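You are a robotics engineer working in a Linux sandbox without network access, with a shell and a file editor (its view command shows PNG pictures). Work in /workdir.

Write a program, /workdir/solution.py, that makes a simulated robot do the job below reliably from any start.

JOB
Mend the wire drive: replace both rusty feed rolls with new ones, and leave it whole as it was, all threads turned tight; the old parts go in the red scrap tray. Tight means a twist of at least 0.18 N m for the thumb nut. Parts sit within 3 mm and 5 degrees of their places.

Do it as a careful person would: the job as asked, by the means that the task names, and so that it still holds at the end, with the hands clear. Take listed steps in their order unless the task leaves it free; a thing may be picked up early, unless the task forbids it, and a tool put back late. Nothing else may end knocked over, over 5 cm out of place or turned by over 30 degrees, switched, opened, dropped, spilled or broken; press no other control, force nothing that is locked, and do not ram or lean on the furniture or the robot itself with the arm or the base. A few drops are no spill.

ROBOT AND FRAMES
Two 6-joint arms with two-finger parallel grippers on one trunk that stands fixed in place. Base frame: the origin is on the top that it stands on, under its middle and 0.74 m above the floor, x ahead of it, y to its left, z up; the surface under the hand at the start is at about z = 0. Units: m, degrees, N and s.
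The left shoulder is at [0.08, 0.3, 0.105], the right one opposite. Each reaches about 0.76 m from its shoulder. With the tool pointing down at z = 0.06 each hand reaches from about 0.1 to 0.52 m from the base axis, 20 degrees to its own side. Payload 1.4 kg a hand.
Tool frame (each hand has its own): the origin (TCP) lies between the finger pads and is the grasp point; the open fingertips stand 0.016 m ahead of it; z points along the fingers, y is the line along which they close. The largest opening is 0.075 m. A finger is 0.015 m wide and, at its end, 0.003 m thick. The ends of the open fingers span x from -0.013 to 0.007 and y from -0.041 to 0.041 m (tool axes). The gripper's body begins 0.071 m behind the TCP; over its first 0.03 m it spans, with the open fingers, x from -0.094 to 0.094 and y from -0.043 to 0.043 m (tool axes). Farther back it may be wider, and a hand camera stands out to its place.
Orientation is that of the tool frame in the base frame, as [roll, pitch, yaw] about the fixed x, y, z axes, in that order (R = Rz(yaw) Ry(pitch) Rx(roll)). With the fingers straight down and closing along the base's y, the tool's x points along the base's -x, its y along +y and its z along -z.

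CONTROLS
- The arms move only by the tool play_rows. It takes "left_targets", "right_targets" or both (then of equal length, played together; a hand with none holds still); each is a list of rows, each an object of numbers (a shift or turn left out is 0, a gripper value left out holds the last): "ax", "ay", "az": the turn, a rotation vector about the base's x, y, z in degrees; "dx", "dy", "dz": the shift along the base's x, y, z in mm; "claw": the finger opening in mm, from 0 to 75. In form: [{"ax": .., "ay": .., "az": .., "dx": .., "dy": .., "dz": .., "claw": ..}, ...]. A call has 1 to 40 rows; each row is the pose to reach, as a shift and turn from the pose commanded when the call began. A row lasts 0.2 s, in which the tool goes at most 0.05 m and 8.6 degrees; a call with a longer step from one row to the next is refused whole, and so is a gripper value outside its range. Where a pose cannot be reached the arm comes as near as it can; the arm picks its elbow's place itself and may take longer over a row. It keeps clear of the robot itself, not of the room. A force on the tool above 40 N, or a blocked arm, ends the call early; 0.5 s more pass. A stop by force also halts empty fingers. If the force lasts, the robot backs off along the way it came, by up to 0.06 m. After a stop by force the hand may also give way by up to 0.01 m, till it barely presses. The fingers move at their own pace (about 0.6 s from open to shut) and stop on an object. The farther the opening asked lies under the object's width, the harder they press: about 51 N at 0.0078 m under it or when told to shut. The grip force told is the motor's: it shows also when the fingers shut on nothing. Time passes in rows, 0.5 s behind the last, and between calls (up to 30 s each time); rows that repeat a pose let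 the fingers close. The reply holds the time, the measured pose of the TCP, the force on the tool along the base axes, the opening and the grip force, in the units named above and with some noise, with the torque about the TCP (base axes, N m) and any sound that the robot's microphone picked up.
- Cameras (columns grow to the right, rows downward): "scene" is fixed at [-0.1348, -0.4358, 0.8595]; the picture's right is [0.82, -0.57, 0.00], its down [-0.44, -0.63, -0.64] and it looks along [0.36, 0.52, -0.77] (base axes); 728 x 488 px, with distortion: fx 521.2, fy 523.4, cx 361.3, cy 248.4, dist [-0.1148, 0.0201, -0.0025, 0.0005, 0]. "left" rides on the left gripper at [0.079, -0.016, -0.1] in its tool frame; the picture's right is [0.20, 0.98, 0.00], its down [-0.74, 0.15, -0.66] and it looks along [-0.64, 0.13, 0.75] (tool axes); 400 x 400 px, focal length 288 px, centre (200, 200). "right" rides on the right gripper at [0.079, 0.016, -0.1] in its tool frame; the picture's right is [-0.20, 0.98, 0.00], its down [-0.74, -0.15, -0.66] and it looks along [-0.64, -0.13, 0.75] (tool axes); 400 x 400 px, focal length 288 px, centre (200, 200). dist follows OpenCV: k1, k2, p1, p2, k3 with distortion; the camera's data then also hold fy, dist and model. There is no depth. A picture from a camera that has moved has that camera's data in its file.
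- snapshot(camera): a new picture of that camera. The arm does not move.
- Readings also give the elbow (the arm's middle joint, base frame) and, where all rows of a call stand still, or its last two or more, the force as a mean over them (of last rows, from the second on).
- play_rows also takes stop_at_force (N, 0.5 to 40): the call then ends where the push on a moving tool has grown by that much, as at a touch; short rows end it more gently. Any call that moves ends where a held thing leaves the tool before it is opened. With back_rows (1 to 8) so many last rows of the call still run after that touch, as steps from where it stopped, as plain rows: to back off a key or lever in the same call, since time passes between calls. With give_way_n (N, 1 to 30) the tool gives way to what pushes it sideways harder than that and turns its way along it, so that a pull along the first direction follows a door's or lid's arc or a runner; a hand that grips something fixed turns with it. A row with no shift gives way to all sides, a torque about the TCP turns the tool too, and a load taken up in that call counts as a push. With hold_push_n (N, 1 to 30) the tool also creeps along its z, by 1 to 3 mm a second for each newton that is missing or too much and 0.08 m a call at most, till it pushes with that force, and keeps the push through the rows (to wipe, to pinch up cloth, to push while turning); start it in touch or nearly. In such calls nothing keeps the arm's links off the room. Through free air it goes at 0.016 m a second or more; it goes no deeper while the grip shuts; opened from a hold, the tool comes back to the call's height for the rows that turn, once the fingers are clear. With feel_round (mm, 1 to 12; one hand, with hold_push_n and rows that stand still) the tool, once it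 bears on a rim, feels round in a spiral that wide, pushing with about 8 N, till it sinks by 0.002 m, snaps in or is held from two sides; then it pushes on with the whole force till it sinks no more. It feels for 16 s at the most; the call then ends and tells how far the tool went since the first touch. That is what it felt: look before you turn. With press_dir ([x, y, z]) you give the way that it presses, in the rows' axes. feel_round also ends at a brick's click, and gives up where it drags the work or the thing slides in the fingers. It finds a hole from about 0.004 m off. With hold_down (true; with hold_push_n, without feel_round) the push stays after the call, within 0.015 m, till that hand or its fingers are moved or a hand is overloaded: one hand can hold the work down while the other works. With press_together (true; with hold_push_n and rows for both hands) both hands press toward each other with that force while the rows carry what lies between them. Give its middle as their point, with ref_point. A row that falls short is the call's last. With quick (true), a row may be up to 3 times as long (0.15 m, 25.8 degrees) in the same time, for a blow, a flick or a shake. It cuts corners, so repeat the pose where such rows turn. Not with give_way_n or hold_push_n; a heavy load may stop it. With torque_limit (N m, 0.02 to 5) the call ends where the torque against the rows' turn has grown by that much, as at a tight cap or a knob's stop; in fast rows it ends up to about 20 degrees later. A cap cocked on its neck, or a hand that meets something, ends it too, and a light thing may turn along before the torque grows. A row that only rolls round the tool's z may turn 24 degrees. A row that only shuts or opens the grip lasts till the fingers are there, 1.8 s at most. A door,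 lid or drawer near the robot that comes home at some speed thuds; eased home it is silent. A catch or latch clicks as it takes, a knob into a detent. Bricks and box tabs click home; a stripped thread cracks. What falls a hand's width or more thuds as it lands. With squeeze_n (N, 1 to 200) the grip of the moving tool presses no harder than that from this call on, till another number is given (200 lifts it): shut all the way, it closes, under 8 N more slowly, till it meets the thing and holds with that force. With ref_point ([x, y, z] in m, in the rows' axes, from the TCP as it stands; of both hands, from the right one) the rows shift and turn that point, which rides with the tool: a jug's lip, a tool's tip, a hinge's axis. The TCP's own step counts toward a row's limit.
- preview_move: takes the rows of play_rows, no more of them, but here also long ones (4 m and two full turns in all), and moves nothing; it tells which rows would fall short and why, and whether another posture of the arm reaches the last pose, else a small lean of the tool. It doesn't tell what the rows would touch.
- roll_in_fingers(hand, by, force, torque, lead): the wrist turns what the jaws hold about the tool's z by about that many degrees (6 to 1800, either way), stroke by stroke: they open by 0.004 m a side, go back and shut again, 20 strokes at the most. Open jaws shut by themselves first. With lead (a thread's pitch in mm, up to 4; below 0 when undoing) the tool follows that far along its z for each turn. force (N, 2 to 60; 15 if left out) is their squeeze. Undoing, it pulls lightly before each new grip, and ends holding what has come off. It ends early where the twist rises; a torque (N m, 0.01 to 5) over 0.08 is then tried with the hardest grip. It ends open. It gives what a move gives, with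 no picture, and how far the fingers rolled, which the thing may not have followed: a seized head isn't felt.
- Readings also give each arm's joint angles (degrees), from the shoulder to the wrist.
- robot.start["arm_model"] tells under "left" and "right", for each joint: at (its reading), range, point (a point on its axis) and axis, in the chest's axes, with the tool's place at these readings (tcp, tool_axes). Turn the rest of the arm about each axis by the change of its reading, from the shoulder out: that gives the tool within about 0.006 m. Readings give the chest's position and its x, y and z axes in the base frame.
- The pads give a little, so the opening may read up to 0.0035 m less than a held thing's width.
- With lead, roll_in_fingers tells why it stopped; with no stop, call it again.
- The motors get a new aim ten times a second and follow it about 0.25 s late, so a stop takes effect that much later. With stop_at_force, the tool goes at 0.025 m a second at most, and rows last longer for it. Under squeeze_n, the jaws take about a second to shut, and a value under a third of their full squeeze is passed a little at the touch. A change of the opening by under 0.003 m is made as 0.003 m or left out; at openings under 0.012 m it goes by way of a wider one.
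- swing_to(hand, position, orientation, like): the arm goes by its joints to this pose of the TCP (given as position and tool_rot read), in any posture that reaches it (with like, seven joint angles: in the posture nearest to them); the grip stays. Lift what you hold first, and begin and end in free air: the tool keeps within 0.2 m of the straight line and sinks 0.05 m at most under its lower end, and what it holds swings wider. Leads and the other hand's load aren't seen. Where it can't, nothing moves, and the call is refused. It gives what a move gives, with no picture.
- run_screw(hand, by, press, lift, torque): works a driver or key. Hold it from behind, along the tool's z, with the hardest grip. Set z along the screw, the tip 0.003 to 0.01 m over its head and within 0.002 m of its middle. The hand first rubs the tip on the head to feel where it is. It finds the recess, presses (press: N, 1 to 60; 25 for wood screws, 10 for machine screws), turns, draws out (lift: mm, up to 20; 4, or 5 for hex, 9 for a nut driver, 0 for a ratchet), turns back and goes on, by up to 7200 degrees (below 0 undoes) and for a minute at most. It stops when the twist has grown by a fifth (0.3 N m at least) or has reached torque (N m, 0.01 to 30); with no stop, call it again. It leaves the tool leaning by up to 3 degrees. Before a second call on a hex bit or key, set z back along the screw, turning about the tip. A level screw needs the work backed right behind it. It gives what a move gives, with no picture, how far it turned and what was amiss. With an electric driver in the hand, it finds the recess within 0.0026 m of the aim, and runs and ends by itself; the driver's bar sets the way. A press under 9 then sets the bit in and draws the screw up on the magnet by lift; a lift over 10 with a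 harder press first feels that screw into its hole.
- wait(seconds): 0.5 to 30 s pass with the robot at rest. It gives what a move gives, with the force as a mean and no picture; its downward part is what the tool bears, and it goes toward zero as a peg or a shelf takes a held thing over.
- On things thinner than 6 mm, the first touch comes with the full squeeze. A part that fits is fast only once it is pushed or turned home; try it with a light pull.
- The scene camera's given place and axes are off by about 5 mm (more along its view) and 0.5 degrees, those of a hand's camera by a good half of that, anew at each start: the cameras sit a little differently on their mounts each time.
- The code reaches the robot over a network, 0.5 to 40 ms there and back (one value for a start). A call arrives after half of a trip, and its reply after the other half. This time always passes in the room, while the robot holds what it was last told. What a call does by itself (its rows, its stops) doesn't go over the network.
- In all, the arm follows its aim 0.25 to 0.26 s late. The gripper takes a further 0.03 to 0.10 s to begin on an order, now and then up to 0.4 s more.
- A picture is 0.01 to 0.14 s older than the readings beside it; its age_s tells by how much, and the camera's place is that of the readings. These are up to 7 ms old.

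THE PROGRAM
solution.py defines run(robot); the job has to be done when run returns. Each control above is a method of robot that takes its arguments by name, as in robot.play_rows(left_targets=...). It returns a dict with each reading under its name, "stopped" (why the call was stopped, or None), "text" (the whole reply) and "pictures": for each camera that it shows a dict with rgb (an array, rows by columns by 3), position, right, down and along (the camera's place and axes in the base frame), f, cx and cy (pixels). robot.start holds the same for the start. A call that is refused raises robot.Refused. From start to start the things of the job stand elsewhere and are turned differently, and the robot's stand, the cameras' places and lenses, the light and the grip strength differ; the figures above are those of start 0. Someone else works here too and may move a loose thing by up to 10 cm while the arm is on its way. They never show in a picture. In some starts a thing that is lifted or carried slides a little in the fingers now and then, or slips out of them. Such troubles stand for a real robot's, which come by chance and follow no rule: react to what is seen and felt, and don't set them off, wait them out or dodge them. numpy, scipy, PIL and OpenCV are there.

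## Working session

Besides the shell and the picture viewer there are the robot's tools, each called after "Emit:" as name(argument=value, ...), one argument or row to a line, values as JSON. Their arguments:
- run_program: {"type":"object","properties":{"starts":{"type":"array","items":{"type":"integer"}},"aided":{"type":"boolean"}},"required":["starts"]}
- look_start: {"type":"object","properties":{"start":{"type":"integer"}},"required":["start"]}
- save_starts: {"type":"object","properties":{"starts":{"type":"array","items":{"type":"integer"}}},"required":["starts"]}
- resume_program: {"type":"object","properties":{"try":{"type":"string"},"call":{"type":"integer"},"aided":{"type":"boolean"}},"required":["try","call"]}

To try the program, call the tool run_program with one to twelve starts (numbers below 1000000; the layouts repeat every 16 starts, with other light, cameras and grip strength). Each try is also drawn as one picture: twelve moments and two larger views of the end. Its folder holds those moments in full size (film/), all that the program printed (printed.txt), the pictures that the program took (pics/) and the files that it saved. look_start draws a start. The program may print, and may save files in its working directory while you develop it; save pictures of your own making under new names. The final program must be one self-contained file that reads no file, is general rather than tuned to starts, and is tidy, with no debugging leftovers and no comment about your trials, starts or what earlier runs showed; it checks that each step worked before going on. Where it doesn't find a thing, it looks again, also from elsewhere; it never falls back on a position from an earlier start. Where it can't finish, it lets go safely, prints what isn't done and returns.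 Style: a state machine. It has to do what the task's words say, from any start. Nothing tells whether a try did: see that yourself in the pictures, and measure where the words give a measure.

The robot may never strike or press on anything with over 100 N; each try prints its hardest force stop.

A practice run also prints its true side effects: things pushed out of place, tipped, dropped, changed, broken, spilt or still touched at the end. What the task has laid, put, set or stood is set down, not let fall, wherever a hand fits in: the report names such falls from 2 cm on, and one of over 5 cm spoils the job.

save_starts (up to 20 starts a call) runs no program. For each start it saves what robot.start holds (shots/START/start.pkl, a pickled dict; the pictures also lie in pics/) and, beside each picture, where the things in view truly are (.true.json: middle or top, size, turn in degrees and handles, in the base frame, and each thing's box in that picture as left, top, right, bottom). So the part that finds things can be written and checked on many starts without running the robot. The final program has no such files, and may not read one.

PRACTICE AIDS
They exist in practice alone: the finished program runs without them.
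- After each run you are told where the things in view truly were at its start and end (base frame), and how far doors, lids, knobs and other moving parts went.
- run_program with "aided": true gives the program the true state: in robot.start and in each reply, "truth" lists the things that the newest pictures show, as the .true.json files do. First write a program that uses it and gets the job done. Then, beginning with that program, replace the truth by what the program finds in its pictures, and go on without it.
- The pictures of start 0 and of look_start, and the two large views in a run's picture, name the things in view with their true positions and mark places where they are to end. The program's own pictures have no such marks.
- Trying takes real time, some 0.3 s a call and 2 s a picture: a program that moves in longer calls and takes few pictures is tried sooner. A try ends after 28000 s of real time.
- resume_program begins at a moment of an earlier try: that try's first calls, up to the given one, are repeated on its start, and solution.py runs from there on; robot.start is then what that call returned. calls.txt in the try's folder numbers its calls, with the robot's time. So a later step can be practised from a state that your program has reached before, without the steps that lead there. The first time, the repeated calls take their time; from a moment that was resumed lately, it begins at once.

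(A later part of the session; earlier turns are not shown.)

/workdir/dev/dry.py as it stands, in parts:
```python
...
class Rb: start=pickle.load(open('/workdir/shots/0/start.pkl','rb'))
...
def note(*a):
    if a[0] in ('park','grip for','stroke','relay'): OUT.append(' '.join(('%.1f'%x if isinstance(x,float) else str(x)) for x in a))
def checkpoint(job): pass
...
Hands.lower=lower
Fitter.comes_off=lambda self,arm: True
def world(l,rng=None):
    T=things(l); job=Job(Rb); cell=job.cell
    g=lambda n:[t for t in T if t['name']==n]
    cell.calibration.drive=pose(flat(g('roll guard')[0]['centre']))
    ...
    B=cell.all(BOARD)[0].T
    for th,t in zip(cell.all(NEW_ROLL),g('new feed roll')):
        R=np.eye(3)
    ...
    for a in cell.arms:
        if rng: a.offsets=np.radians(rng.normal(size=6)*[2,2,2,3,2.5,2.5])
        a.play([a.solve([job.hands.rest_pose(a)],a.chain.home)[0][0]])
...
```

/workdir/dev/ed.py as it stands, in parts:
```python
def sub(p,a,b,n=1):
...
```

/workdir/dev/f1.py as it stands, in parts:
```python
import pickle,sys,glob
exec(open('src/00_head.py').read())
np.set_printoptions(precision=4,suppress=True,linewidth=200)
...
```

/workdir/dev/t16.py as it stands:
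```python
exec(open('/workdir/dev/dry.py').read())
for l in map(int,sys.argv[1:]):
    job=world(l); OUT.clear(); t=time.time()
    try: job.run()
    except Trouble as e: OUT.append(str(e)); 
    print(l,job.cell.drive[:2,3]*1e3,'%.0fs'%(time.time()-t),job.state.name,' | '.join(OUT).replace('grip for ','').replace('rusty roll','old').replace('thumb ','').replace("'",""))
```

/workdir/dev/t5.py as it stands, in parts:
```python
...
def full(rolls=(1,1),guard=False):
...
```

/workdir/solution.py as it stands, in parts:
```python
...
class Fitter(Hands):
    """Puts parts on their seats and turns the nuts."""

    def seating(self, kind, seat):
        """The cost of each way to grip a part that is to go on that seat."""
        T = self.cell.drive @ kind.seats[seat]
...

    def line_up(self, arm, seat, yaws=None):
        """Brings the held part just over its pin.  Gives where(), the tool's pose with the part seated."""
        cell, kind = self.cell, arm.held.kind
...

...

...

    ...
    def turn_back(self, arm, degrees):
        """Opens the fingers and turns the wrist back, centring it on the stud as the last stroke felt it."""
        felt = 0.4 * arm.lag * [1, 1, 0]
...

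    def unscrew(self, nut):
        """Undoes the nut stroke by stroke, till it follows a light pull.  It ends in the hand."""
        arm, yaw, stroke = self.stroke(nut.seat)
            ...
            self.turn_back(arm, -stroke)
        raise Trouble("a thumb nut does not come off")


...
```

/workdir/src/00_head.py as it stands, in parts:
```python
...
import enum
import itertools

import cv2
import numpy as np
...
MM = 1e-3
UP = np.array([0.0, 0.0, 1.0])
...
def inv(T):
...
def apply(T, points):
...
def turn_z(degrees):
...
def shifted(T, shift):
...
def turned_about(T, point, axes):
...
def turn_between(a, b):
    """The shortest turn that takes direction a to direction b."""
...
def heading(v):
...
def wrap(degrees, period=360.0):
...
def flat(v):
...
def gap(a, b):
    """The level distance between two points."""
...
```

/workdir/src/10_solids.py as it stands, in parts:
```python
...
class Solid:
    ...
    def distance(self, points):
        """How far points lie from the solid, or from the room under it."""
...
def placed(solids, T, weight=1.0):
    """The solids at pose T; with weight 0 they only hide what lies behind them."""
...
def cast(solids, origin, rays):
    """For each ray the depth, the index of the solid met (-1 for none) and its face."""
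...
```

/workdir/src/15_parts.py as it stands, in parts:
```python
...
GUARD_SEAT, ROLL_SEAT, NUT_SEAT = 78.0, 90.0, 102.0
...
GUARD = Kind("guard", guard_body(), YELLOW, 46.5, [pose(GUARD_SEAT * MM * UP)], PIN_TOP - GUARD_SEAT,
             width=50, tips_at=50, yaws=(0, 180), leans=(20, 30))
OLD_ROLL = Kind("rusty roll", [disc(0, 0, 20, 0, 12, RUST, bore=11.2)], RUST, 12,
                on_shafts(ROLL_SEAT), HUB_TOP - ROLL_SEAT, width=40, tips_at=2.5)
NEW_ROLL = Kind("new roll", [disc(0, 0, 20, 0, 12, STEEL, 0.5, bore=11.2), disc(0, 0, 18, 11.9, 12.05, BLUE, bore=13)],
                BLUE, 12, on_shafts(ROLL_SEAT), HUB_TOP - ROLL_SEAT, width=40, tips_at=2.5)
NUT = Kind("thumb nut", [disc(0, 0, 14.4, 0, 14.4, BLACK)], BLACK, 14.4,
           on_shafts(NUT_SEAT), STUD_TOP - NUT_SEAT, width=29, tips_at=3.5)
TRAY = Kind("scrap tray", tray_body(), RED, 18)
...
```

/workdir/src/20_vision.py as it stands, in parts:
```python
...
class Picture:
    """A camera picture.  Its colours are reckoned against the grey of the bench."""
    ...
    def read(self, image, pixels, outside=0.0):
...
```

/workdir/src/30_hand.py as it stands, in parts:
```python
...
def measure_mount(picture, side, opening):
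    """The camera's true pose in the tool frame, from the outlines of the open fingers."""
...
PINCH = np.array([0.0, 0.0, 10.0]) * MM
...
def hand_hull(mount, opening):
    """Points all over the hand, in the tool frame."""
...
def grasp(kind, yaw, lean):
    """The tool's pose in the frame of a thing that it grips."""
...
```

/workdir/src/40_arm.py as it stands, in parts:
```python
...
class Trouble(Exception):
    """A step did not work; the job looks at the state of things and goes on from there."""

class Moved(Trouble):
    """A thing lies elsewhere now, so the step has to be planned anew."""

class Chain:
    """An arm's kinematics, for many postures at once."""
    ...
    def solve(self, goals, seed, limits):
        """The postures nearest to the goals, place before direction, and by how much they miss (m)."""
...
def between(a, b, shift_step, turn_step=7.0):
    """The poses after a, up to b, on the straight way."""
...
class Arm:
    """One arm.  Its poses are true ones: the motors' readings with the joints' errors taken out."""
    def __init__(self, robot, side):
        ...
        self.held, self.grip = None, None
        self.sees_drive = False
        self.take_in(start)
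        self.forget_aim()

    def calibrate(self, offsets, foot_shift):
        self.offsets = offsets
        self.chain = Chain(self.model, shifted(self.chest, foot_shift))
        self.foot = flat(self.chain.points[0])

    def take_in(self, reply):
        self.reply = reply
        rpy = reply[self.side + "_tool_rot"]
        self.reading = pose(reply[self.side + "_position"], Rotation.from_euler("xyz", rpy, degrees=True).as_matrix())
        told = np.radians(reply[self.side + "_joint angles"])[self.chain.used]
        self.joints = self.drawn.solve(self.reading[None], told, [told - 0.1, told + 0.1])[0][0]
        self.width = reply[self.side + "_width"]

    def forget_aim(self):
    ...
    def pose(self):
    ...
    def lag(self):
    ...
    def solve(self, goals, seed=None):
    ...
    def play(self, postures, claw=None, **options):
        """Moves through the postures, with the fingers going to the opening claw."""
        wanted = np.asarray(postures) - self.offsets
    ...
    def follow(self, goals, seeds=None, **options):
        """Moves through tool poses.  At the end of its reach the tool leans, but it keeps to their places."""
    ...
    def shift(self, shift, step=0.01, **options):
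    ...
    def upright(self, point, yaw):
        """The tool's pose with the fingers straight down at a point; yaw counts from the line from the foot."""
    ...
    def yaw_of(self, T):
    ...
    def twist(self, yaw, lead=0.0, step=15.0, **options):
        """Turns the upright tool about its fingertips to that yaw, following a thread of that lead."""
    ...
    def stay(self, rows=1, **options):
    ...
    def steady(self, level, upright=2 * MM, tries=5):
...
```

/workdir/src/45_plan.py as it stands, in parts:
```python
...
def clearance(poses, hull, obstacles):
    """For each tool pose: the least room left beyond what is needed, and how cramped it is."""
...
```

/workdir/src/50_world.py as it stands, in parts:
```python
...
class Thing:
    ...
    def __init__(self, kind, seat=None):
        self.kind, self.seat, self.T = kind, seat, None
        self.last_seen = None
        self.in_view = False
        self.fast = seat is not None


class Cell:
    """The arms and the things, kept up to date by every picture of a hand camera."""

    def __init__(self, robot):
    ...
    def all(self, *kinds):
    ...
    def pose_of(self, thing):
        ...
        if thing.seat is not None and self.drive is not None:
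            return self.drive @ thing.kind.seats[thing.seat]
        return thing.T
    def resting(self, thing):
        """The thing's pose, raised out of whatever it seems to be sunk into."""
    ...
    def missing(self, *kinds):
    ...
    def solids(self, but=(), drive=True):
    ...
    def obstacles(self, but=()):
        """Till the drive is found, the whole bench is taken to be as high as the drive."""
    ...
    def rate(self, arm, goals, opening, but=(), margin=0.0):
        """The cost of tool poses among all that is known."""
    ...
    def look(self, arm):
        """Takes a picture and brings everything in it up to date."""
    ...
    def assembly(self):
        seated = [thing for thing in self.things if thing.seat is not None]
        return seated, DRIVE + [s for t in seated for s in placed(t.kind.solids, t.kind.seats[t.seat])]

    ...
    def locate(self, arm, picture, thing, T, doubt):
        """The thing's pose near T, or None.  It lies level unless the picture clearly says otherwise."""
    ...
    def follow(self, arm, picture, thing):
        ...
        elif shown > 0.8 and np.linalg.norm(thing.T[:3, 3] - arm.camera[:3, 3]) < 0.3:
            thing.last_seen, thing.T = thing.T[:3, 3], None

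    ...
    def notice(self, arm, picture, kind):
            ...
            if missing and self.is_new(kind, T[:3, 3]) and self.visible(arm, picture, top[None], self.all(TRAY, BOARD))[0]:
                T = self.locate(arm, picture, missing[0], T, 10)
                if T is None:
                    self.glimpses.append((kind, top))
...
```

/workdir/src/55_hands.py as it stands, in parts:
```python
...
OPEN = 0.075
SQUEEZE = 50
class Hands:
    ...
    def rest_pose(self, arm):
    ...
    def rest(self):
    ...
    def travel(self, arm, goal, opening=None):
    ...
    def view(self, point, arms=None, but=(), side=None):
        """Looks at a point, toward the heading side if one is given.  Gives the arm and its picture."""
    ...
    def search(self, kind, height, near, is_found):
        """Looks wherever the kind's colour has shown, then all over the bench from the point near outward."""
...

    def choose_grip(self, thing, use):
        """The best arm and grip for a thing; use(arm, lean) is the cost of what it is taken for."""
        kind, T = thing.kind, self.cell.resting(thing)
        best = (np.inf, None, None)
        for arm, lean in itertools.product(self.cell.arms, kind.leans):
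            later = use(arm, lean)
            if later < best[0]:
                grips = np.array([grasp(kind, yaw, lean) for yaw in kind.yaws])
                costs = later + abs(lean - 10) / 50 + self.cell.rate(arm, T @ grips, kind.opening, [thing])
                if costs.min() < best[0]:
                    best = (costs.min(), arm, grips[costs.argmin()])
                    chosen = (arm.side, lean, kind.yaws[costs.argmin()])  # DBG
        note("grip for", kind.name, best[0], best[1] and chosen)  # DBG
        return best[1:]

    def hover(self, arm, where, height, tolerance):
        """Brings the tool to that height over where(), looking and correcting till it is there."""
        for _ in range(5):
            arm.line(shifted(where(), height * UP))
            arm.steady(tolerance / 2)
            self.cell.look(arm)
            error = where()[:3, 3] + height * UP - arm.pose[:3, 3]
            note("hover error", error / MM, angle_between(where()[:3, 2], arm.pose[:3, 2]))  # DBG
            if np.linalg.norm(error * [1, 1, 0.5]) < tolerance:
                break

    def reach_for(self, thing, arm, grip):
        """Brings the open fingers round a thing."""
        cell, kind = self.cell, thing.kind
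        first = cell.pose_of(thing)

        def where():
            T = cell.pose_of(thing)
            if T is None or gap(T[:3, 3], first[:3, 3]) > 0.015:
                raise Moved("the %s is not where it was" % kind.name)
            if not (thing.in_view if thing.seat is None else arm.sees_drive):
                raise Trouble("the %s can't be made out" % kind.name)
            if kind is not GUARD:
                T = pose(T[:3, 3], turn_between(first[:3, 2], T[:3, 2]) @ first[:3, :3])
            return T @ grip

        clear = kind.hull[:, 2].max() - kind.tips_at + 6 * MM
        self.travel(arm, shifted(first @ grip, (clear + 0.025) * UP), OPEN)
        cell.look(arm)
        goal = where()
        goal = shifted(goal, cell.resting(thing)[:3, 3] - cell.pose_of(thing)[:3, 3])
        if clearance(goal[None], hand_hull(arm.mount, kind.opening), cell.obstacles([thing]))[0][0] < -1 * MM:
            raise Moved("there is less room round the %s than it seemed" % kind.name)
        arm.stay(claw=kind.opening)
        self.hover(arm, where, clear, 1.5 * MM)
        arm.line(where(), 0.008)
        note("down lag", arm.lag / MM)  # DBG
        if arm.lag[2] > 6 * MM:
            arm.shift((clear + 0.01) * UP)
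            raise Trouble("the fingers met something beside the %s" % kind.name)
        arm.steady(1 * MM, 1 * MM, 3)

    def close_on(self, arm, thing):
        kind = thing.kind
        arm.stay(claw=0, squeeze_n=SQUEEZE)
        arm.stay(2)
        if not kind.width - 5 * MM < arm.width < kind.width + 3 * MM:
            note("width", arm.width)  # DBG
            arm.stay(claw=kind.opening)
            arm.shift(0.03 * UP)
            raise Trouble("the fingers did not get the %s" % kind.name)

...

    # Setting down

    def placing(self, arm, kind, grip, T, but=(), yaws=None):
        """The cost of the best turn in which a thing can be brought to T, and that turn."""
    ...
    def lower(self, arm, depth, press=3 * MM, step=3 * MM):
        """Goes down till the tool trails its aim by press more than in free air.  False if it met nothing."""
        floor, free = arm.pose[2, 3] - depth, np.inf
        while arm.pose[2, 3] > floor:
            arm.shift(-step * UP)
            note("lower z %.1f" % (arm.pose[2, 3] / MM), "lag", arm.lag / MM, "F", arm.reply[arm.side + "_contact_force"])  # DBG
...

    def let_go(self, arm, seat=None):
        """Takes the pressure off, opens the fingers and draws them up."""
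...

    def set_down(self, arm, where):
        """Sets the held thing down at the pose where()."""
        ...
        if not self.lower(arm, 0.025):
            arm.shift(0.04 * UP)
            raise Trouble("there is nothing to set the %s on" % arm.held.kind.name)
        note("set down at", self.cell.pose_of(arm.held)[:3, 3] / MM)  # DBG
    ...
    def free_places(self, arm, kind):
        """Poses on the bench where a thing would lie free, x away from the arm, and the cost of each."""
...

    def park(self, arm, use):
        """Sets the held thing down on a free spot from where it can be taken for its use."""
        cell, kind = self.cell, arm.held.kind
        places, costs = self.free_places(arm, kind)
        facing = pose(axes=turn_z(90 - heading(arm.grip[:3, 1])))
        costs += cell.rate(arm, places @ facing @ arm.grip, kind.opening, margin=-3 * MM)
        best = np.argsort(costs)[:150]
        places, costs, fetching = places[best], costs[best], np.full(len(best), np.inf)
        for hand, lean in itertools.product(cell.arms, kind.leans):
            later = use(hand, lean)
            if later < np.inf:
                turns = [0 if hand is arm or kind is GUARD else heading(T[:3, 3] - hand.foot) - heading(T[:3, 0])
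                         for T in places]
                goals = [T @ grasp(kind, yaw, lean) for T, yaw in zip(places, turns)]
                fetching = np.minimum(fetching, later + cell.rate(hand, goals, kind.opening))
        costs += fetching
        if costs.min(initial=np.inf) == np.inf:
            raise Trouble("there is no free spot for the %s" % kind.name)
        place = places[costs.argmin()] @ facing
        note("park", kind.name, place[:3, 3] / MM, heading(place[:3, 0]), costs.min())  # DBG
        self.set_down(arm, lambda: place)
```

View /workdir/runs/019_start2/film.png

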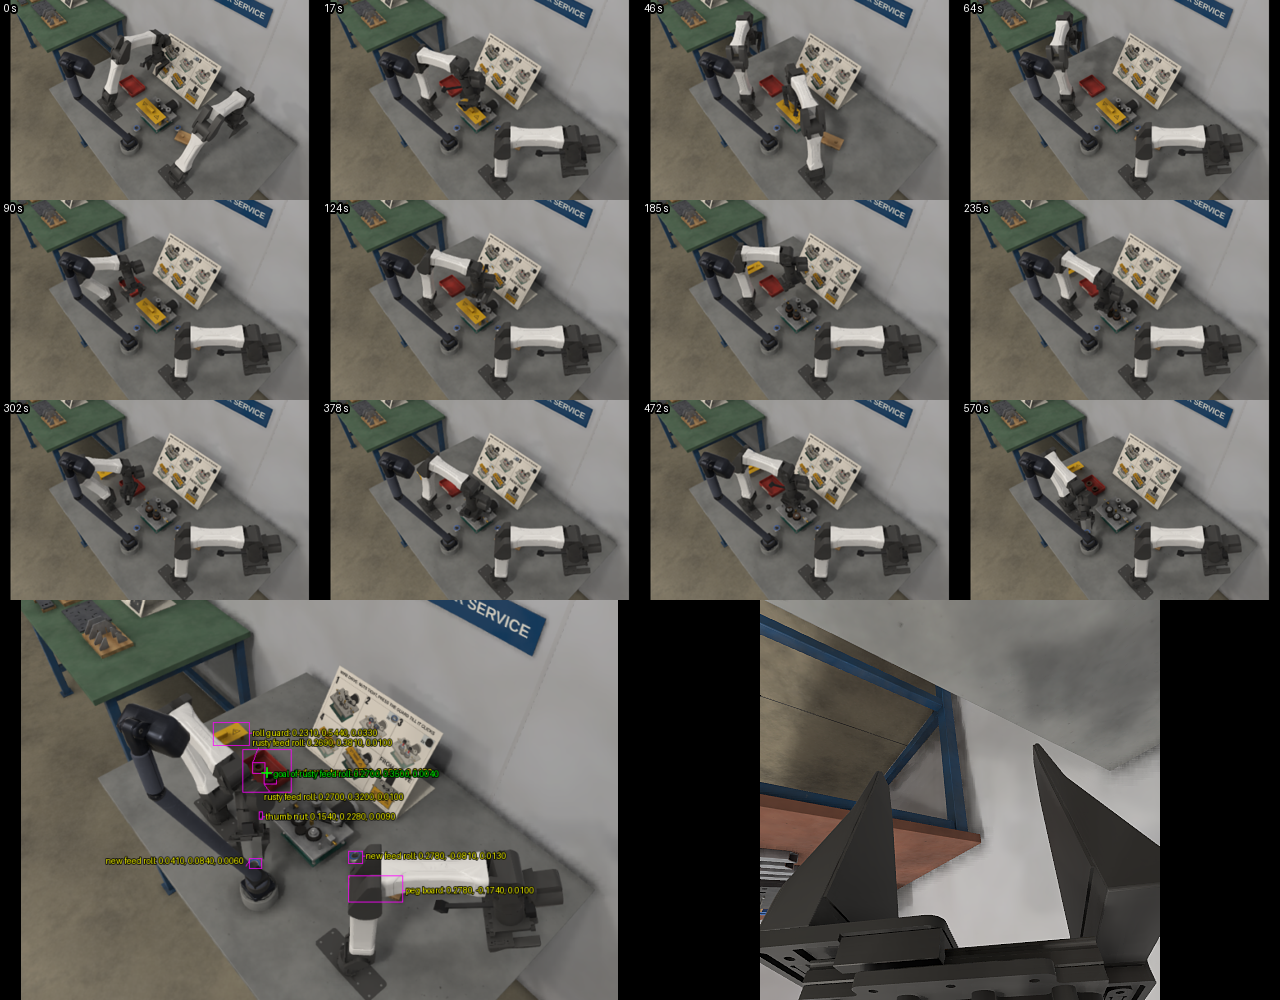

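```bash
cd /workdir && cat > src/58_fit.py <<'EOF'
# ---------------------------------------------------------------------------
# Work on the drive
# ---------------------------------------------------------------------------

PITCH = 1.25 * MM
THREAD = 6 * MM
# The twist of a nut (N m, beyond the wrist's friction): the one aimed at, and the least that will do.
FIRM, TIGHT = 0.38, 0.27


class Fitter(Hands):
    """Puts parts on their seats and turns the nuts."""

    def seating(self, kind, seat):
        """The cost of each way to grip a part that is to go on that seat."""
        T = self.cell.drive @ kind.seats[seat]
        but = [thing for thing in self.cell.all(kind) if thing.seat == seat]
        if kind is NUT:
            turner = self.stroke(seat)[0]
            return lambda arm, lean: 0.0 if arm is turner and not lean else np.inf
        return lambda arm, lean: self.placing(arm, kind, grasp(kind, 0, lean), T, but)[0]

    def line_up(self, arm, seat, yaws=None):
        """Brings the held part just over its pin.  Gives where(), the tool's pose with the part seated."""
        cell, kind = self.cell, arm.held.kind
        Z = self.placing(arm, kind, arm.grip, cell.drive @ kind.seats[seat], yaws=yaws)[1]

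        def where():
            if not (arm.sees_drive and arm.held.in_view):
                raise Trouble("the %s can't be made out beside its seat" % kind.name)
            return cell.drive @ kind.seats[seat] @ Z @ arm.grip

        self.travel(arm, shifted(cell.drive @ kind.seats[seat] @ Z @ arm.grip, (kind.entry + 0.025) * UP))
        cell.look(arm)
        self.hover(arm, where, kind.entry + 4 * MM, 0.8 * MM)
        return where

    def rub(self, arm, radius, spin):
        """Moves the tool once round a small level circle, and turns it to and fro by spin."""
        start = arm.goal
        axis = apply(start, PINCH)
        angles = np.arange(1, 11) * 36.0
        arm.follow([shifted(turned_about(start, axis, turn_z(spin * np.sin(np.radians(a)))), turn_z(1.25 * a) @ [radius, 0, 0])
                    for a in angles] + [start])

    def put_on(self, arm, seat, press):
        """Pushes the held part home on its seat, rubbing it round where it catches."""
        cell, thing = self.cell, arm.held
        where = self.line_up(arm, seat)
        home = where()[2, 3]
        arm.heard.clear()
        self.lower(arm, 0.04, 5 * MM, 2 * MM)
        for radius in np.array([2, 2, 3, 3, 4, 4, 5, 5, 0]) * MM:
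            if arm.pose[2, 3] - home < 4 * MM:
                self.lower(arm, 0.01, press - arm.lag[2], 2 * MM)
            cell.look(arm)
            left = arm.pose[2, 3] - where()[2, 3]
            note("left", (arm.pose[:3, 3] - where()[:3, 3]) / MM, arm.heard)  # DBG
            if left < 1.2 * MM and (thing.kind is not GUARD or "click" in arm.heard):
                self.let_go(arm, seat)
                thing.fast = True
                cell.look(arm)
                return
            arm.shift((arm.lag[2] - 8 * MM) * UP)
            self.rub(arm, radius, 1 if thing.kind is GUARD else 8)
            self.lower(arm, 0.04, 8 * MM - arm.lag[2], 2 * MM)
        raise Trouble("the %s does not go home" % thing.kind.name)

    # Nuts

    def stroke(self, seat):
        """The arm that turns the nut on that seat, and its yaws at the clockwise and the other end."""
        point = apply(self.cell.drive @ NUT.seats[seat] @ grasp(NUT, 0, 0), PINCH) + THREAD * UP
        yaws, options = np.arange(-100, 101, 5), []
        for arm in self.cell.arms:
            miss = arm.solve([arm.upright(point, yaw) for yaw in yaws], arm.chain.home)[1]
            for first, last in itertools.combinations(range(len(yaws)), 2):
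                cost = miss[first:last + 1].max() / 0.003 + 100 / (yaws[last] - yaws[first]) + gap(arm.foot, point)
                options.append((cost, arm, yaws[first], yaws[last]))
        return min(options, key=lambda option: option[0])[1:]

    def on_seat(self, arm, seat, yaw):
        """An arm's yaw at a nut's seat, as a turn in the frame of that seat."""
        T = self.cell.drive @ NUT.seats[seat]
        return heading(T[:3, 3] - arm.foot) + yaw - heading(T[:3, 0])

    def turn_back(self, arm, yaw):
        """Opens the fingers and turns the wrist back, centring it on the stud as the last stroke felt it."""
        arm.shift(0.4 * flat(arm.lag), claw=NUT.opening)
        arm.twist(yaw)
        arm.steady(1 * MM, 1 * MM, 3)

    def unscrew(self, nut):
        """Undoes the nut stroke by stroke, till it follows a light pull.  It ends in the hand."""
        arm, low, high = self.stroke(nut.seat)
        note("stroke", arm.side, low, high)  # DBG
        self.reach_for(nut, arm, grasp(NUT, self.on_seat(arm, nut.seat, low), 0))
        nut.fast = False
        for _ in range(8 * 360 // (high - low)):
            self.close_on(arm, nut)
            arm.twist(high, PITCH)
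            nut.rise = min(THREAD, nut.rise + PITCH * (high - low) / 360)
            if self.comes_off(arm):
                self.lift(arm, nut, 0.02, grasp(NUT, 0, 0))
                return arm
            self.turn_back(arm, low)
        raise Trouble("a thumb nut does not come off")

    def screw_on(self, arm, seat):
        """Starts the held nut on its thread; a light pull tells whether it has caught."""
        nut = arm.held
        _, low, high = self.stroke(seat)
        for _ in range(3):
            self.line_up(arm, seat, [self.on_seat(arm, seat, high)])
            self.lower(arm, 0.012, 4 * MM, 2 * MM)
            arm.twist(low, PITCH, torque_limit=0.25)
            arm.shift(arm.lag[2] * UP)
            if not self.comes_off(arm):
                self.let_go(arm, seat)
                nut.rise = THREAD - PITCH * (high - low) / 360
                return
            arm.shift(0.015 * UP)
        raise Trouble("a thumb nut does not catch its thread")

    def twist_on(self, arm, low, friction):
        """Turns the gripped nut on in small steps.  Gives the greatest twist that it has borne."""
        twists = [0.0]
        while len(twists) < 14 and max(twists) < FIRM and arm.yaw_of(arm.goal) > low + 3:
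            arm.twist(arm.yaw_of(arm.goal) - 3, PITCH, 3)
            twists.append(arm.torque[2] - friction)
        note("twists", np.array(twists) * 100, "friction %.2f" % friction)  # DBG
        return max(twists)

    def tighten(self, nut):
        """Runs the nut down stroke by stroke, and turns it on till the wrist feels a firm twist."""
        arm, low, high = self.stroke(nut.seat)
        self.reach_for(nut, arm, grasp(NUT, self.on_seat(arm, nut.seat, high), 0))
        arm.twist(high - 6, step=3)
        frictions = [arm.torque[2]]
        for _ in range(9 * 360 // (high - low)):
            self.close_on(arm, nut)
            first = arm.yaw_of(arm.pose)
            arm.twist(low, PITCH * (nut.rise > 0), torque_limit=0.25)
            nut.rise -= PITCH * (first - arm.yaw_of(arm.pose)) / 360
            note("down stroke rise %.1f" % (nut.rise / MM), "lag", arm.lag / MM, arm.torque, arm.width)  # DBG
            if not arm.reply["stopped"]:
                frictions.append(arm.torque[2])
            elif self.twist_on(arm, low, np.median(frictions)) > TIGHT:
                arm.twist(arm.yaw_of(arm.pose), step=3)
                self.open_up(arm, NUT)
                if nut.rise > THREAD / 2:
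                    self.unscrew(nut)
                    raise Trouble("a thumb nut jammed on its thread")
                nut.rise, nut.fast = 0.0, True
                return
            self.turn_back(arm, high)
        raise Trouble("a thumb nut does not come tight")


EOF
cat > src/60_job.py <<'EOF'
# ---------------------------------------------------------------------------
# The job
# ---------------------------------------------------------------------------

class State(enum.Enum):
    PREPARE = enum.auto()
    FIND_DRIVE = enum.auto()
    FIND_PARTS = enum.auto()
    GUARD_OFF = enum.auto()
    NUT_OFF = enum.auto()
    SCRAP_ROLL = enum.auto()
    ROLL_ON = enum.auto()
    NUT_ON = enum.auto()
    TIGHTEN = enum.auto()
    GUARD_ON = enum.auto()
    INSPECT = enum.auto()
    RECOVER = enum.auto()
    PUT_ASIDE = enum.auto()
    GIVE_UP = enum.auto()
    DONE = enum.auto()


class Job:
    """The state machine.  Each state is the method of its name, and gives the next state."""

    TRIES = 8

    def __init__(self, robot):
        self.robot = robot
        self.cell = Cell(robot)
        self.hands = Fitter(self.cell)
        self.guard, self.tray = self.cell.all(GUARD, TRAY)
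        self.troubles = dict.fromkeys(State, 0)
        self.state = State.PREPARE

    def run(self):
        while self.state is not State.DONE:
            checkpoint(self)  # DBG
            try:
                self.state = getattr(self, self.state.name.lower())()
            except (Trouble, self.robot.Refused) as trouble:
                print("%s: %s" % (self.state.name, trouble))
                note("TROUBLE", self.state.name, trouble)  # DBG
                self.troubles[self.state] += 1
                self.state = State.RECOVER if self.troubles[self.state] < self.TRIES else State.GIVE_UP

    def seated(self, kind):
        return {thing.seat: thing for thing in self.cell.all(kind) if thing.seat is not None}

    def loose(self, kind):
        return [thing for thing in self.cell.all(kind) if thing.seat is None]

    def slack(self, kind):
        return [thing for thing in self.seated(kind).values() if not thing.fast]

    def is_scrapped(self, roll):
        if roll.T is None or self.tray.T is None:
            return False
        return (np.abs(apply(inv(self.tray.T), roll.T[:3, 3])) < [0.045, 0.065, 0.03]).all()

    def next_step(self):
        cell = self.cell
        if cell.drive is None:
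            return State.FIND_DRIVE
        if cell.missing(GUARD, NUT, OLD_ROLL, NEW_ROLL, TRAY):
            return State.FIND_PARTS
        if any(arm.held for arm in cell.arms):
            return State.PUT_ASIDE
        if self.seated(OLD_ROLL) and self.seated(GUARD):
            return State.GUARD_OFF
        if set(self.seated(NUT)) & set(self.seated(OLD_ROLL)):
            return State.NUT_OFF
        if not all(self.is_scrapped(roll) for roll in cell.all(OLD_ROLL)):
            return State.SCRAP_ROLL
        if self.loose(NEW_ROLL) or self.slack(NEW_ROLL):
            return State.ROLL_ON
        if self.slack(NUT):
            return State.TIGHTEN
        if self.loose(NUT):
            return State.NUT_ON
        return State.INSPECT if self.guard.fast else State.GUARD_ON

    def prepare(self):
        for arm in self.cell.arms:
            mount, agreement = measure_mount(Picture(self.robot.start["pictures"][arm.side]), arm.side, arm.width)
            if agreement > 0.5:
                arm.mount = mount
        return State.FIND_DRIVE

    def find_drive(self):
        cell, hands = self.cell, self.hands
        for arm in cell.arms:
            hands.travel(arm, hands.rest_pose(arm))
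        hands.search(GUARD, GUARD_SEAT * MM + GUARD.top, [0.25, 0], lambda: cell.drive is not None)
        for arm in sorted(cell.arms, key=lambda arm: arm is not hands.working):
            middle = apply(cell.drive, [0.02, 0, 0.1])
            for off in (0, 50, -50):
                hands.view(middle, [arm], [self.guard], heading(middle - arm.foot) + off)
        return self.next_step()

    def find_parts(self):
        cell = self.cell
        thing = cell.missing(GUARD, NUT, OLD_ROLL, NEW_ROLL, TRAY)[-1]
        near = cell.drive if thing.last_seen is None else thing.last_seen
        count = len(cell.missing(thing.kind))
        self.hands.search(thing.kind, thing.kind.top, near[:3, 3], lambda: len(cell.missing(thing.kind)) < count)
        return self.next_step()

    def guard_off(self):
        use = self.hands.seating(GUARD, 0)
        self.hands.park(self.hands.take(self.guard, use), use)
        return self.next_step()

    def nut_off(self):
        seat = min(set(self.seated(NUT)) & set(self.seated(OLD_ROLL)))
        arm = self.hands.unscrew(self.seated(NUT)[seat])
        self.hands.park(arm, self.hands.seating(NUT, seat))
        return self.next_step()

    def scrap_roll(self):
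        cell, hands, tray = self.cell, self.hands, self.tray
        roll = min((roll for roll in cell.all(OLD_ROLL) if not self.is_scrapped(roll)), key=lambda roll: roll.seat is not None)
        others = [other.T[:3, 3] for other in cell.all(OLD_ROLL) if self.is_scrapped(other)]
        spot = max((pose([0, y, 0.004]) for y in (-0.03, 0.03)),
                   key=lambda T: sum(gap((tray.T @ T)[:3, 3], other) for other in others))
        place = tray.T @ spot
        arm = hands.take(roll, lambda arm, lean: hands.placing(arm, OLD_ROLL, grasp(OLD_ROLL, 0, lean), place)[0])
        Z = hands.placing(arm, OLD_ROLL, arm.grip, place)[1]

        def where():
            if tray.T is None or gap((tray.T @ spot)[:3, 3], place[:3, 3]) > 0.02:
                raise Trouble("the scrap tray is not where it was")
            return tray.T @ spot @ Z

        hands.set_down(arm, where)
        return self.next_step()

    def roll_on(self):
        hands = self.hands
        roll = (self.slack(NEW_ROLL) + self.loose(NEW_ROLL))[0]
        free = {0, 1} - set(self.seated(NEW_ROLL))
        seat = roll.seat if roll.seat is not None else min(free)
        hands.put_on(hands.take(roll, hands.seating(NEW_ROLL, seat)), seat, 8 * MM)
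        return self.next_step()

    def nut_on(self):
        hands = self.hands
        seat = min({0, 1} - set(self.seated(NUT)))
        foot = hands.stroke(seat)[0].foot
        nut = min(self.loose(NUT), key=lambda nut: gap(nut.T[:3, 3], foot))
        hands.screw_on(hands.take(nut, hands.seating(NUT, seat)), seat)
        return self.next_step()

    def tighten(self):
        self.hands.tighten(self.slack(NUT)[0])
        return self.next_step()

    def guard_on(self):
        self.hands.put_on(self.hands.take(self.guard, self.hands.seating(GUARD, 0)), 0, 24 * MM)
        return self.next_step()

    def inspect(self):
        self.hands.view(self.tray.T[:3, 3], but=[self.tray] + self.cell.all(OLD_ROLL))
        if self.next_step() is not State.INSPECT:
            raise Trouble("the scrap is not as it was left")
        self.hands.rest()
        print("done: both rolls are replaced, both nuts tight, the guard clicked home, the old rolls in the tray")
        return State.DONE

    def recover(self):
        if self.hands.working:
            self.hands.back_off(self.hands.working)
        return self.next_step()

    def put_aside(self):
        arm = next(arm for arm in self.cell.arms if arm.held)
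        self.hands.park(arm, lambda hand, lean: 0.0 if hand is arm else np.inf)
        return self.next_step()

    def give_up(self):
        for step in (self.recover, self.put_aside, self.hands.rest):
            try:
                step()
            except (Trouble, StopIteration, self.robot.Refused):
                pass
        print("not done")
        return State.DONE


def run(robot):
    Job(robot).run()
EOF
cat > /tmp/e.py <<'EOF'
exec(open('/workdir/dev/ed.py').read())
A='src/40_arm.py'; H='src/55_hands.py'; W='src/50_world.py'
between(A,'class Moved','class Chain','')
sub(A,'''        self.sees_drive = False
''','''        self.sees_drive = False
        self.heard = set()
''')
sub(A,'''        self.width = reply[self.side + "_width"]
''','''        self.width, self.torque = reply[self.side + "_width"], np.array(reply[self.side + "_torque"])
        for line in reply["text"].splitlines():
            if line.startswith("heard"):
                self.heard.update(re.findall("[a-z]+", line))
''')
sub('src/00_head.py','import itertools\n','import itertools\nimport re\n')
sub(A,'''                self.forget_aim()
                raise Trouble(self.reply["stopped"])
        self.wanted = wanted[-1]
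''','''                self.forget_aim()
                if "torque_limit" in options and "torque" in self.reply["stopped"]:
                    return
                raise Trouble(self.reply["stopped"])
        self.wanted = wanted[-1]
        if self.held and not self.holds(self.held.kind):
            raise Trouble("the %s has slipped from the fingers" % self.held.kind.name)

    def holds(self, kind):
        return kind.width - 5 * MM < self.width < kind.width + 3 * MM
''')
sub(A,'"""Moves through the postures, with the fingers going to the opening claw."""','"""Moves through the postures, with the fingers going to the opening claw.  Only a torque_limit may stop it."""')
sub('src/15_parts.py','yaws=(0, 180)','yaws=(0,)')
sub(W,'''        self.last_seen = None
''','''        self.rise = 0.0
        self.last_seen = None
        self.tried = []
''')
sub(W,'return self.drive @ thing.kind.seats[thing.seat]','return self.drive @ thing.on_drive')
sub(W,'''        self.fast = seat is not None
''','''        self.fast = seat is not None

    @property
    def on_drive(self):
        return shifted(self.kind.seats[self.seat], max(self.rise, 0.0) * UP)
''')
sub(W,'placed(t.kind.solids, t.kind.seats[t.seat])','placed(t.kind.solids, t.on_drive)')
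sub(W,'thing.last_seen, thing.T = thing.T[:3, 3], None','thing.last_seen, thing.T = thing.T, None')
sub(W,'''                T = self.locate(arm, picture, missing[0], T, 10)
''','''                if kind is GUARD and T[:3, 0] @ missing[0].last_seen[:3, 0] < 0:
                    T = T @ pose(axes=turn_z(180))
                T = self.locate(arm, picture, missing[0], T, 10)
''')
between(H,'    def choose_grip','    def hover','''    def choose_grip(self, thing, use):
        """The best arm and grip for a thing; use(arm, lean) is the cost of what it is taken for.

        Grips from which the camera can't see the thing, and those tried in vain, are shunned.
        """
        cell, kind, T = self.cell, thing.kind, self.cell.resting(thing)
        top = apply(T, (kind.hull[:, 2].max() + 1 * MM) * UP)
        best = (np.inf, None, None)
        for arm, lean in itertools.product(cell.arms, kind.leans):
            later = use(arm, lean)
            if later < best[0]:
                grips = np.array([grasp(kind, yaw, lean) for yaw in kind.yaws])
                goals = T @ grips
                costs = later + abs(lean - 10) / 50 + cell.rate(arm, goals, kind.opening, [thing])
                costs += 3 * (cast(cell.solids([thing]), top, (goals @ arm.mount)[:, :3, 3] + 0.03 * UP - top)[0] < 1)
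                for hand, goal in thing.tried:
                    costs += 4 * (hand is arm) * np.exp(-np.linalg.norm((goals - goal) * [1.5, 1.5, 1.5, 30], axis=(1, 2)) ** 2)
                if costs.min() < best[0]:
                    best = (costs.min(), arm, grips[costs.argmin()])
                    chosen = (arm.side, lean, kind.yaws[costs.argmin()])  # DBG
        note("grip for", kind.name, best[0], best[1] and chosen)  # DBG
        return best[1:]

''')
sub(H,'''            if np.linalg.norm(error * [1, 1, 0.5]) < tolerance:
                break
''','''            if np.linalg.norm(error * [1, 1, 0.5]) < tolerance:
                return
        if np.linalg.norm(error * [1, 1, 0.5]) > 2 * tolerance:
            raise Trouble("the %s hand does not get to its place" % arm.side)
''')
between(H,'    def reach_for','    # Setting down','''    def reach_for(self, thing, arm, grip):
        """Brings the open fingers round a thing."""
        cell, kind = self.cell, thing.kind
        first = cell.pose_of(thing)
        thing.tried.append((arm, first @ grip))

        def where():
            T = cell.pose_of(thing)
            if T is None or gap(T[:3, 3], first[:3, 3]) > 0.015:
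                raise Trouble("the %s is not where it was" % kind.name)
            if kind is not GUARD:
                T = pose(T[:3, 3], turn_between(first[:3, 2], T[:3, 2]) @ first[:3, :3])
            return T @ grip

        clear = kind.hull[:, 2].max() - kind.tips_at + 6 * MM
        self.travel(arm, shifted(first @ grip, (clear + 0.025) * UP), OPEN)
        cell.look(arm)
        goal = shifted(where(), cell.resting(thing)[:3, 3] - cell.pose_of(thing)[:3, 3])
        if not (thing.in_view if thing.seat is None else arm.sees_drive):
            raise Trouble("the %s can't be made out" % kind.name)
        if clearance(goal[None], hand_hull(arm.mount, kind.opening), cell.obstacles([thing]))[0][0] < -1 * MM:
            raise Trouble("there is less room round the %s than it seemed" % kind.name)
        arm.stay(claw=kind.opening)
        self.hover(arm, where, clear, 1.5 * MM)
        arm.line(where(), 0.008)
        note("down lag", arm.lag / MM)  # DBG
        if arm.lag[2] > 6 * MM:
            raise Trouble("the fingers do not get down beside the %s" % kind.name)
        arm.steady(1 * MM, 1 * MM, 3)

    def close_on(self, arm, thing):
        arm.stay(claw=0, squeeze_n=SQUEEZE)
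        arm.stay(2)
        if not arm.holds(thing.kind):
            note("width", arm.width)  # DBG
            raise Trouble("the fingers did not get the %s" % thing.kind.name)

    def comes_off(self, arm):
        """Pulls lightly on the gripped part.  If it stays, the pull is taken off again."""
        level = arm.pose[2, 3]
        arm.shift(9 * MM * UP)
        note("pull from z %.1f" % (level / MM), "rose %.1f" % ((arm.pose[2, 3] - level) / MM), "lag", arm.lag / MM, arm.width)  # DBG
        if arm.pose[2, 3] - level > 2.5 * MM:
            return True
        arm.shift(-9 * MM * UP)
        return False

    def lift(self, arm, thing, height, grip):
        """Lifts the gripped thing straight up.  A round thing's frame is turned to face the hand."""
        yaw = min(thing.kind.yaws, key=lambda yaw: abs(wrap(heading(grip[:3, 1]) - 90 - yaw)))
        arm.held, arm.grip = thing, pose(axes=turn_z(-yaw)) @ grip
        thing.seat, thing.T, thing.fast, thing.rise, thing.tried = None, None, False, 0.0, []
        arm.shift(height * UP, 0.004)
        note("lifted lag", arm.lag / MM, arm.width)  # DBG
        self.cell.look(arm)

    def take(self, thing, use):
        """Takes a thing with a grip that suits its use.  If none does, it is first laid where one will."""
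        for _ in range(3):
            arm, grip = self.choose_grip(thing, use)
            direct = arm is not None
            if not direct:
                arm, grip = self.choose_grip(thing, lambda arm, lean: 0.0)
            if arm is None:
                break
            self.reach_for(thing, arm, grip)
            self.close_on(arm, thing)
            height = thing.kind.entry + 0.025 if thing.seat is not None else 0.03
            self.lift(arm, thing, height, inv(self.cell.pose_of(thing)) @ arm.pose)
            if direct:
                return arm
            self.park(arm, use)
            if thing.T is None:
                break
        raise Trouble("no hand can get at the %s" % thing.kind.name)

    def back_off(self, arm):
        """Draws the hand up out of trouble, with its part if it still has that and the part comes free."""
        cell, thing = self.cell, arm.held
        arm.forget_aim()
        if thing:
            T, arm.held = cell.pose_of(thing), None
            arm.stay(3, claw=0)
            seats = [k for k, seat in enumerate(thing.kind.seats)
                     if np.linalg.norm((cell.drive @ seat - T)[:3, 3] * [1, 1, 0.4]) < 6 * MM]
            if not arm.holds(thing.kind):
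                thing.last_seen = T
            elif seats and not self.comes_off(arm):
                thing.seat, thing.rise = seats[0], T[2, 3] - (cell.drive @ thing.kind.seats[seats[0]])[2, 3]
            else:
                arm.held = thing
        if not arm.held:
            arm.stay(claw=min(arm.width + 14 * MM, OPEN))
        arm.shift(np.clip(0.2 - arm.pose[2, 3], 0.0, 0.04) * UP)
        cell.look(arm)

''')
between(H,'    def let_go','    def set_down','''    def open_up(self, arm, kind):
        arm.stay(claw=kind.opening)
        arm.shift((kind.hull[:, 2].max() - kind.tips_at + 0.015) * UP)

    def let_go(self, arm, seat=None):
        """Takes the pressure off, opens the fingers and draws them up."""
        thing, T = arm.held, self.cell.pose_of(arm.held)
        arm.shift(arm.lag - 1 * MM * UP)
        thing.seat, thing.T = seat, T if seat is None else None
        arm.held = None
        self.open_up(arm, thing.kind)

''')
between(H,'    def park',None,'''    def park(self, arm, use):
        """Sets the held thing down on a free spot from where it can be taken for its use."""
        cell, kind = self.cell, arm.held.kind
        places, costs = self.free_places(arm, kind)
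        costs += cell.rate(arm, places @ arm.grip, kind.opening, margin=-3 * MM)
        fetchers = [(hand, lean, use(hand, lean)) for hand, lean in itertools.product(cell.arms, kind.leans)]
        fetchers = [fetcher for fetcher in fetchers if fetcher[2] < np.inf]
        reach = [np.linalg.norm(places[:, :3, 3] - hand.foot, axis=1) for hand, _, _ in fetchers]
        best = np.argsort(costs + (np.min(reach + [np.ones(len(places))], axis=0) / 0.4) ** 6)[:200]
        places, costs, fetching = places[best], costs[best], np.full(len(best), np.inf)
        for hand, lean, later in fetchers:
            turns = [0 if hand is arm or kind is GUARD else heading(T[:3, 3] - hand.foot) - heading(T[:3, 0])
                     for T in places]
            goals = [T @ grasp(kind, yaw, lean) for T, yaw in zip(places, turns)]
            fetching = np.minimum(fetching, later + cell.rate(hand, goals, kind.opening))
        costs += fetching
        if costs.min(initial=np.inf) == np.inf:
            raise Trouble("there is no free spot for the %s" % kind.name)
        place = places[costs.argmin()]
        note("park", kind.name, place[:3, 3] / MM, heading(place[:3, 0]), costs.min())  # DBG

        def where():
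            if min(s.distance(apply(place, kind.outline)).min() for s in cell.obstacles()[:-1]) < 4 * MM:
                raise Trouble("the spot for the %s is not free" % kind.name)
            return place

        self.set_down(arm, where)


''')
sub(H,'''            arm.shift(0.04 * UP)
            raise Trouble("there is nothing''','''            raise Trouble("there is nothing''')
sub(H,'''        while arm.pose[2, 3] > floor:
''','''        while arm.pose[2, 3] > floor:
''')
sub('dev/dry.py',"Fitter.comes_off=lambda self,arm: True","""Hands.comes_off=lambda self,arm: arm.held is None
def tighten(self,nut): nut.fast=True; nut.rise=0
Fitter.tighten=tighten
def put_on(self,arm,seat,press):
    self.line_up(arm,seat); t=arm.held; self.lower(arm,0); self.let_go(arm,seat); t.fast=True
Fitter.put_on=put_on
Arm.holds=lambda self,kind: True
Rb.Refused=KeyError""")
sub('dev/dry.py',"'stroke','relay')","'stroke','TROUBLE')")
sub('dev/dry.py',"a.offsets=np.radians(rng.normal(size=6)*[2,2,2,3,2.5,2.5])","a.calibrate(np.radians(rng.normal(size=6)*[1,2,2,3,2.5,2.5]),rng.normal(size=3)*[0.012,0.008,0.004])")
EOF
python3 /tmp/e.py; grep -n Moved src/*.py; dev/mk.sh; (python3 dev/t16.py 0 2 4 6 8 10 12 14 > /tmp/a.txt 2>&1 &  python3 dev/t16.py 1 3 5 7 9 11 13 15 > /tmp/b.txt 2>&1; wait); grep -v "^done" /tmp/a.txt /tmp/b.txt -h | sed 's/park [a-z ]*\[[^]]*\] [-0-9.]* /p/g; s/stroke //g; s/new roll/new/g' | cut -c1-420
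```

```text
0 [238.   0.] 16s DONE guard 1.7 (right, 20, 0) | p1.5 | left -100 100 | p3.0 | right -100 100 | p3.7 | old 3.5 (left, 10, 280) | old 3.8 (left, 10, 290) | new 3.6 (right, 10, 0) | new 4.9 (right, 40, 20) | nut 1.6 (left, 0, 0) | nut 1.7 (right, 0, 0) | guard 1.1 (right, 20, 0)
2 [188.  50.] 18s DONE guard 1.7 (left, 20, 0) | p2.3 | left -100 100 | p3.8 | left -100 100 | p4.0 | old 3.3 (left, 10, 280) | old 3.4 (left, 10, 290) | new 5.3 (right, -25, 290) | new 4.9 (left, 40, 320) | nut 1.6 (left, 0, 0) | nut 1.6 (left, 0, 350) | guard 1.2 (left, 20, 0)
4 [238.  50.] 19s DONE guard 1.3 (left, 20, 0) | p2.1 | left -100 100 | p3.4 | left -100 100 | p3.5 | old 3.4 (left, 10, 280) | old 3.6 (left, 10, 290) | new 4.2 (left, 0, 290) | new 6.1 (right, -15, 170) | nut 1.5 (left, 0, 340) | nut 1.5 (left, 0, 340) | guard 0.9 (left, 20, 0)
6 [ 288. -100.] 19s DONE guard 1.2 (right, 20, 0) | p2.2 | right -100 100 | p3.5 | right -100 100 | p3.7 | old 4.4 (left, 10, 280) | old 5.1 (left, 20, 290) | new 4.2 (right, 30, 0) | new 8.1 (right, 0, 290) | nut 1.6 (right, 0, 0) | nut 1.7 (right, 0, 10) | guard 0.9 (right, 20, 0)
8 [188.   0.] 17s DONE guard 2.0 (right, 20, 0) | p1.7 | left -100 100 | p3.0 | right -100 100 | p3.8 | old 3.4 (left, 10, 280) | old 3.6 (left, 10, 290) | new 4.5 (right, 30, 120) | new 3.6 (right, 20, 40) | nut 1.6 (left, 0, 0) | nut 1.7 (right, 0, 0) | guard 1.3 (right, 20, 0)
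10 [ 288. -100.] 18s DONE guard 1.2 (right, 20, 0) | p2.2 | right -100 100 | p3.6 | right -100 100 | p3.7 | old 4.4 (left, 10, 280) | old 5.1 (left, 20, 290) | new 3.6 (right, 10, 150) | new 4.1 (right, 20, 0) | nut 1.5 (right, 0, 350) | nut 1.6 (right, 0, 350) | guard 0.9 (right, 20, 0)
12 [ 288. -100.] 17s DONE guard 1.2 (right, 20, 0) | p2.2 | right -100 100 | p3.5 | right -100 100 | p3.7 | old 4.4 (left, 10, 280) | old 5.1 (left, 20, 290) | new 3.3 (right, 10, 330) | new 4.2 (right, -15, 290) | nut 1.6 (right, 0, 10) | nut 1.7 (right, 0, 10) | guard 0.9 (right, 20, 0)
14 [288.   0.] 18s DONE guard 1.8 (right, 20, 0) | p1.6 | left -100 100 | p2.9 | right -100 100 | p3.4 | old 3.8 (left, 10, 280) | old 4.1 (left, 10, 290) | new 4.0 (right, 10, 150) | new 4.8 (right, -15, 300) | nut 1.5 (left, 0, 0) | nut 1.5 (right, 0, 350) | guard 1.2 (right, 20, 0)
1 [288. -50.] 17s DONE guard 1.5 (right, 20, 0) | p2.4 | right -100 100 | p3.4 | right -100 100 | p3.5 | old 4.0 (left, 10, 280) | old 4.7 (left, 20, 290) | new 4.5 (right, 30, 350) | new 3.4 (right, 10, 320) | nut 1.6 (right, 0, 350) | nut 1.6 (right, 0, 350) | guard 1.1 (right, 20, 0)
3 [288.   0.] 17s DONE guard 1.8 (right, 20, 0) | p1.6 | left -100 100 | p2.9 | right -100 100 | p3.5 | old 3.8 (left, 10, 280) | old 4.1 (left, 10, 290) | new 4.6 (right, 20, 0) | new 4.1 (right, 30, 40) | nut 1.5 (left, 0, 0) | nut 1.5 (right, 0, 20) | guard 1.2 (right, 20, 0)
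5 [ 288. -100.] 17s DONE guard 1.2 (right, 20, 0) | p1.6 | right -100 100 | p3.2 | right -100 100 | p3.5 | old 4.4 (left, 10, 280) | old 5.1 (left, 20, 290) | new 3.3 (right, 10, 340) | new 5.7 (right, 40, 0) | nut 1.5 (right, 0, 0) | nut 1.6 (right, 0, 10) | guard 0.9 (right, 20, 0)
7 [288. 100.] 17s DONE guard 1.2 (left, 20, 0) | p1.9 | left -100 100 | p3.2 | left -100 100 | p3.5 | old 3.6 (left, 10, 280) | old 3.8 (left, 10, 290) | new 3.8 (left, 0, 270) | new 4.0 (left, 10, 260) | nut 1.5 (left, 0, 0) | nut 1.6 (left, 0, 350) | guard 0.9 (left, 20, 0)
9 [288. -50.] 17s DONE guard 1.5 (right, 20, 0) | p1.2 | right -100 100 | p3.2 | right -100 100 | p3.6 | old 4.0 (left, 10, 280) | old 4.7 (left, 20, 290) | new 3.6 (right, 10, 10) | new 3.5 (right, 10, 300) | nut 1.6 (right, 0, 10) | nut 1.6 (right, 0, 350) | guard 1.0 (right, 20, 0)
11 [188. 100.] 18s DONE guard 1.1 (left, 20, 0) | p3.1 | left -100 100 | p4.0 | left -100 100 | p4.4 | old 3.2 (left, 10, 280) | old 3.3 (left, 10, 290) | new 3.7 (left, 10, 270) | new 10.0 (right, -15, 310) | nut 1.5 (left, 0, 340) | nut 1.6 (left, 0, 0) | guard 1.0 (left, 20, 0)
13 [ 288. -100.] 16s DONE guard 1.2 (right, 20, 0) | p1.6 | right -100 100 | p3.5 | right -100 100 | p3.5 | old 4.4 (left, 10, 280) | old 5.1 (left, 20, 290) | new 3.5 (right, 10, 340) | new 3.5 (right, 10, 350) | nut 1.6 (right, 0, 350) | nut 1.6 (right, 0, 10) | guard 0.9 (right, 20, 0)
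15 [288.   0.] 17s DONE guard 1.8 (right, 20, 0) | p1.6 | left -100 100 | p2.9 | right -100 100 | p3.5 | old 3.8 (left, 10, 280) | old 4.1 (left, 10, 290) | new 4.3 (right, 20, 0) | new 3.4 (right, 10, 30) | nut 1.5 (left, 0, 0) | nut 1.5 (right, 0, 20) | guard 1.2 (right, 20, 0)
```

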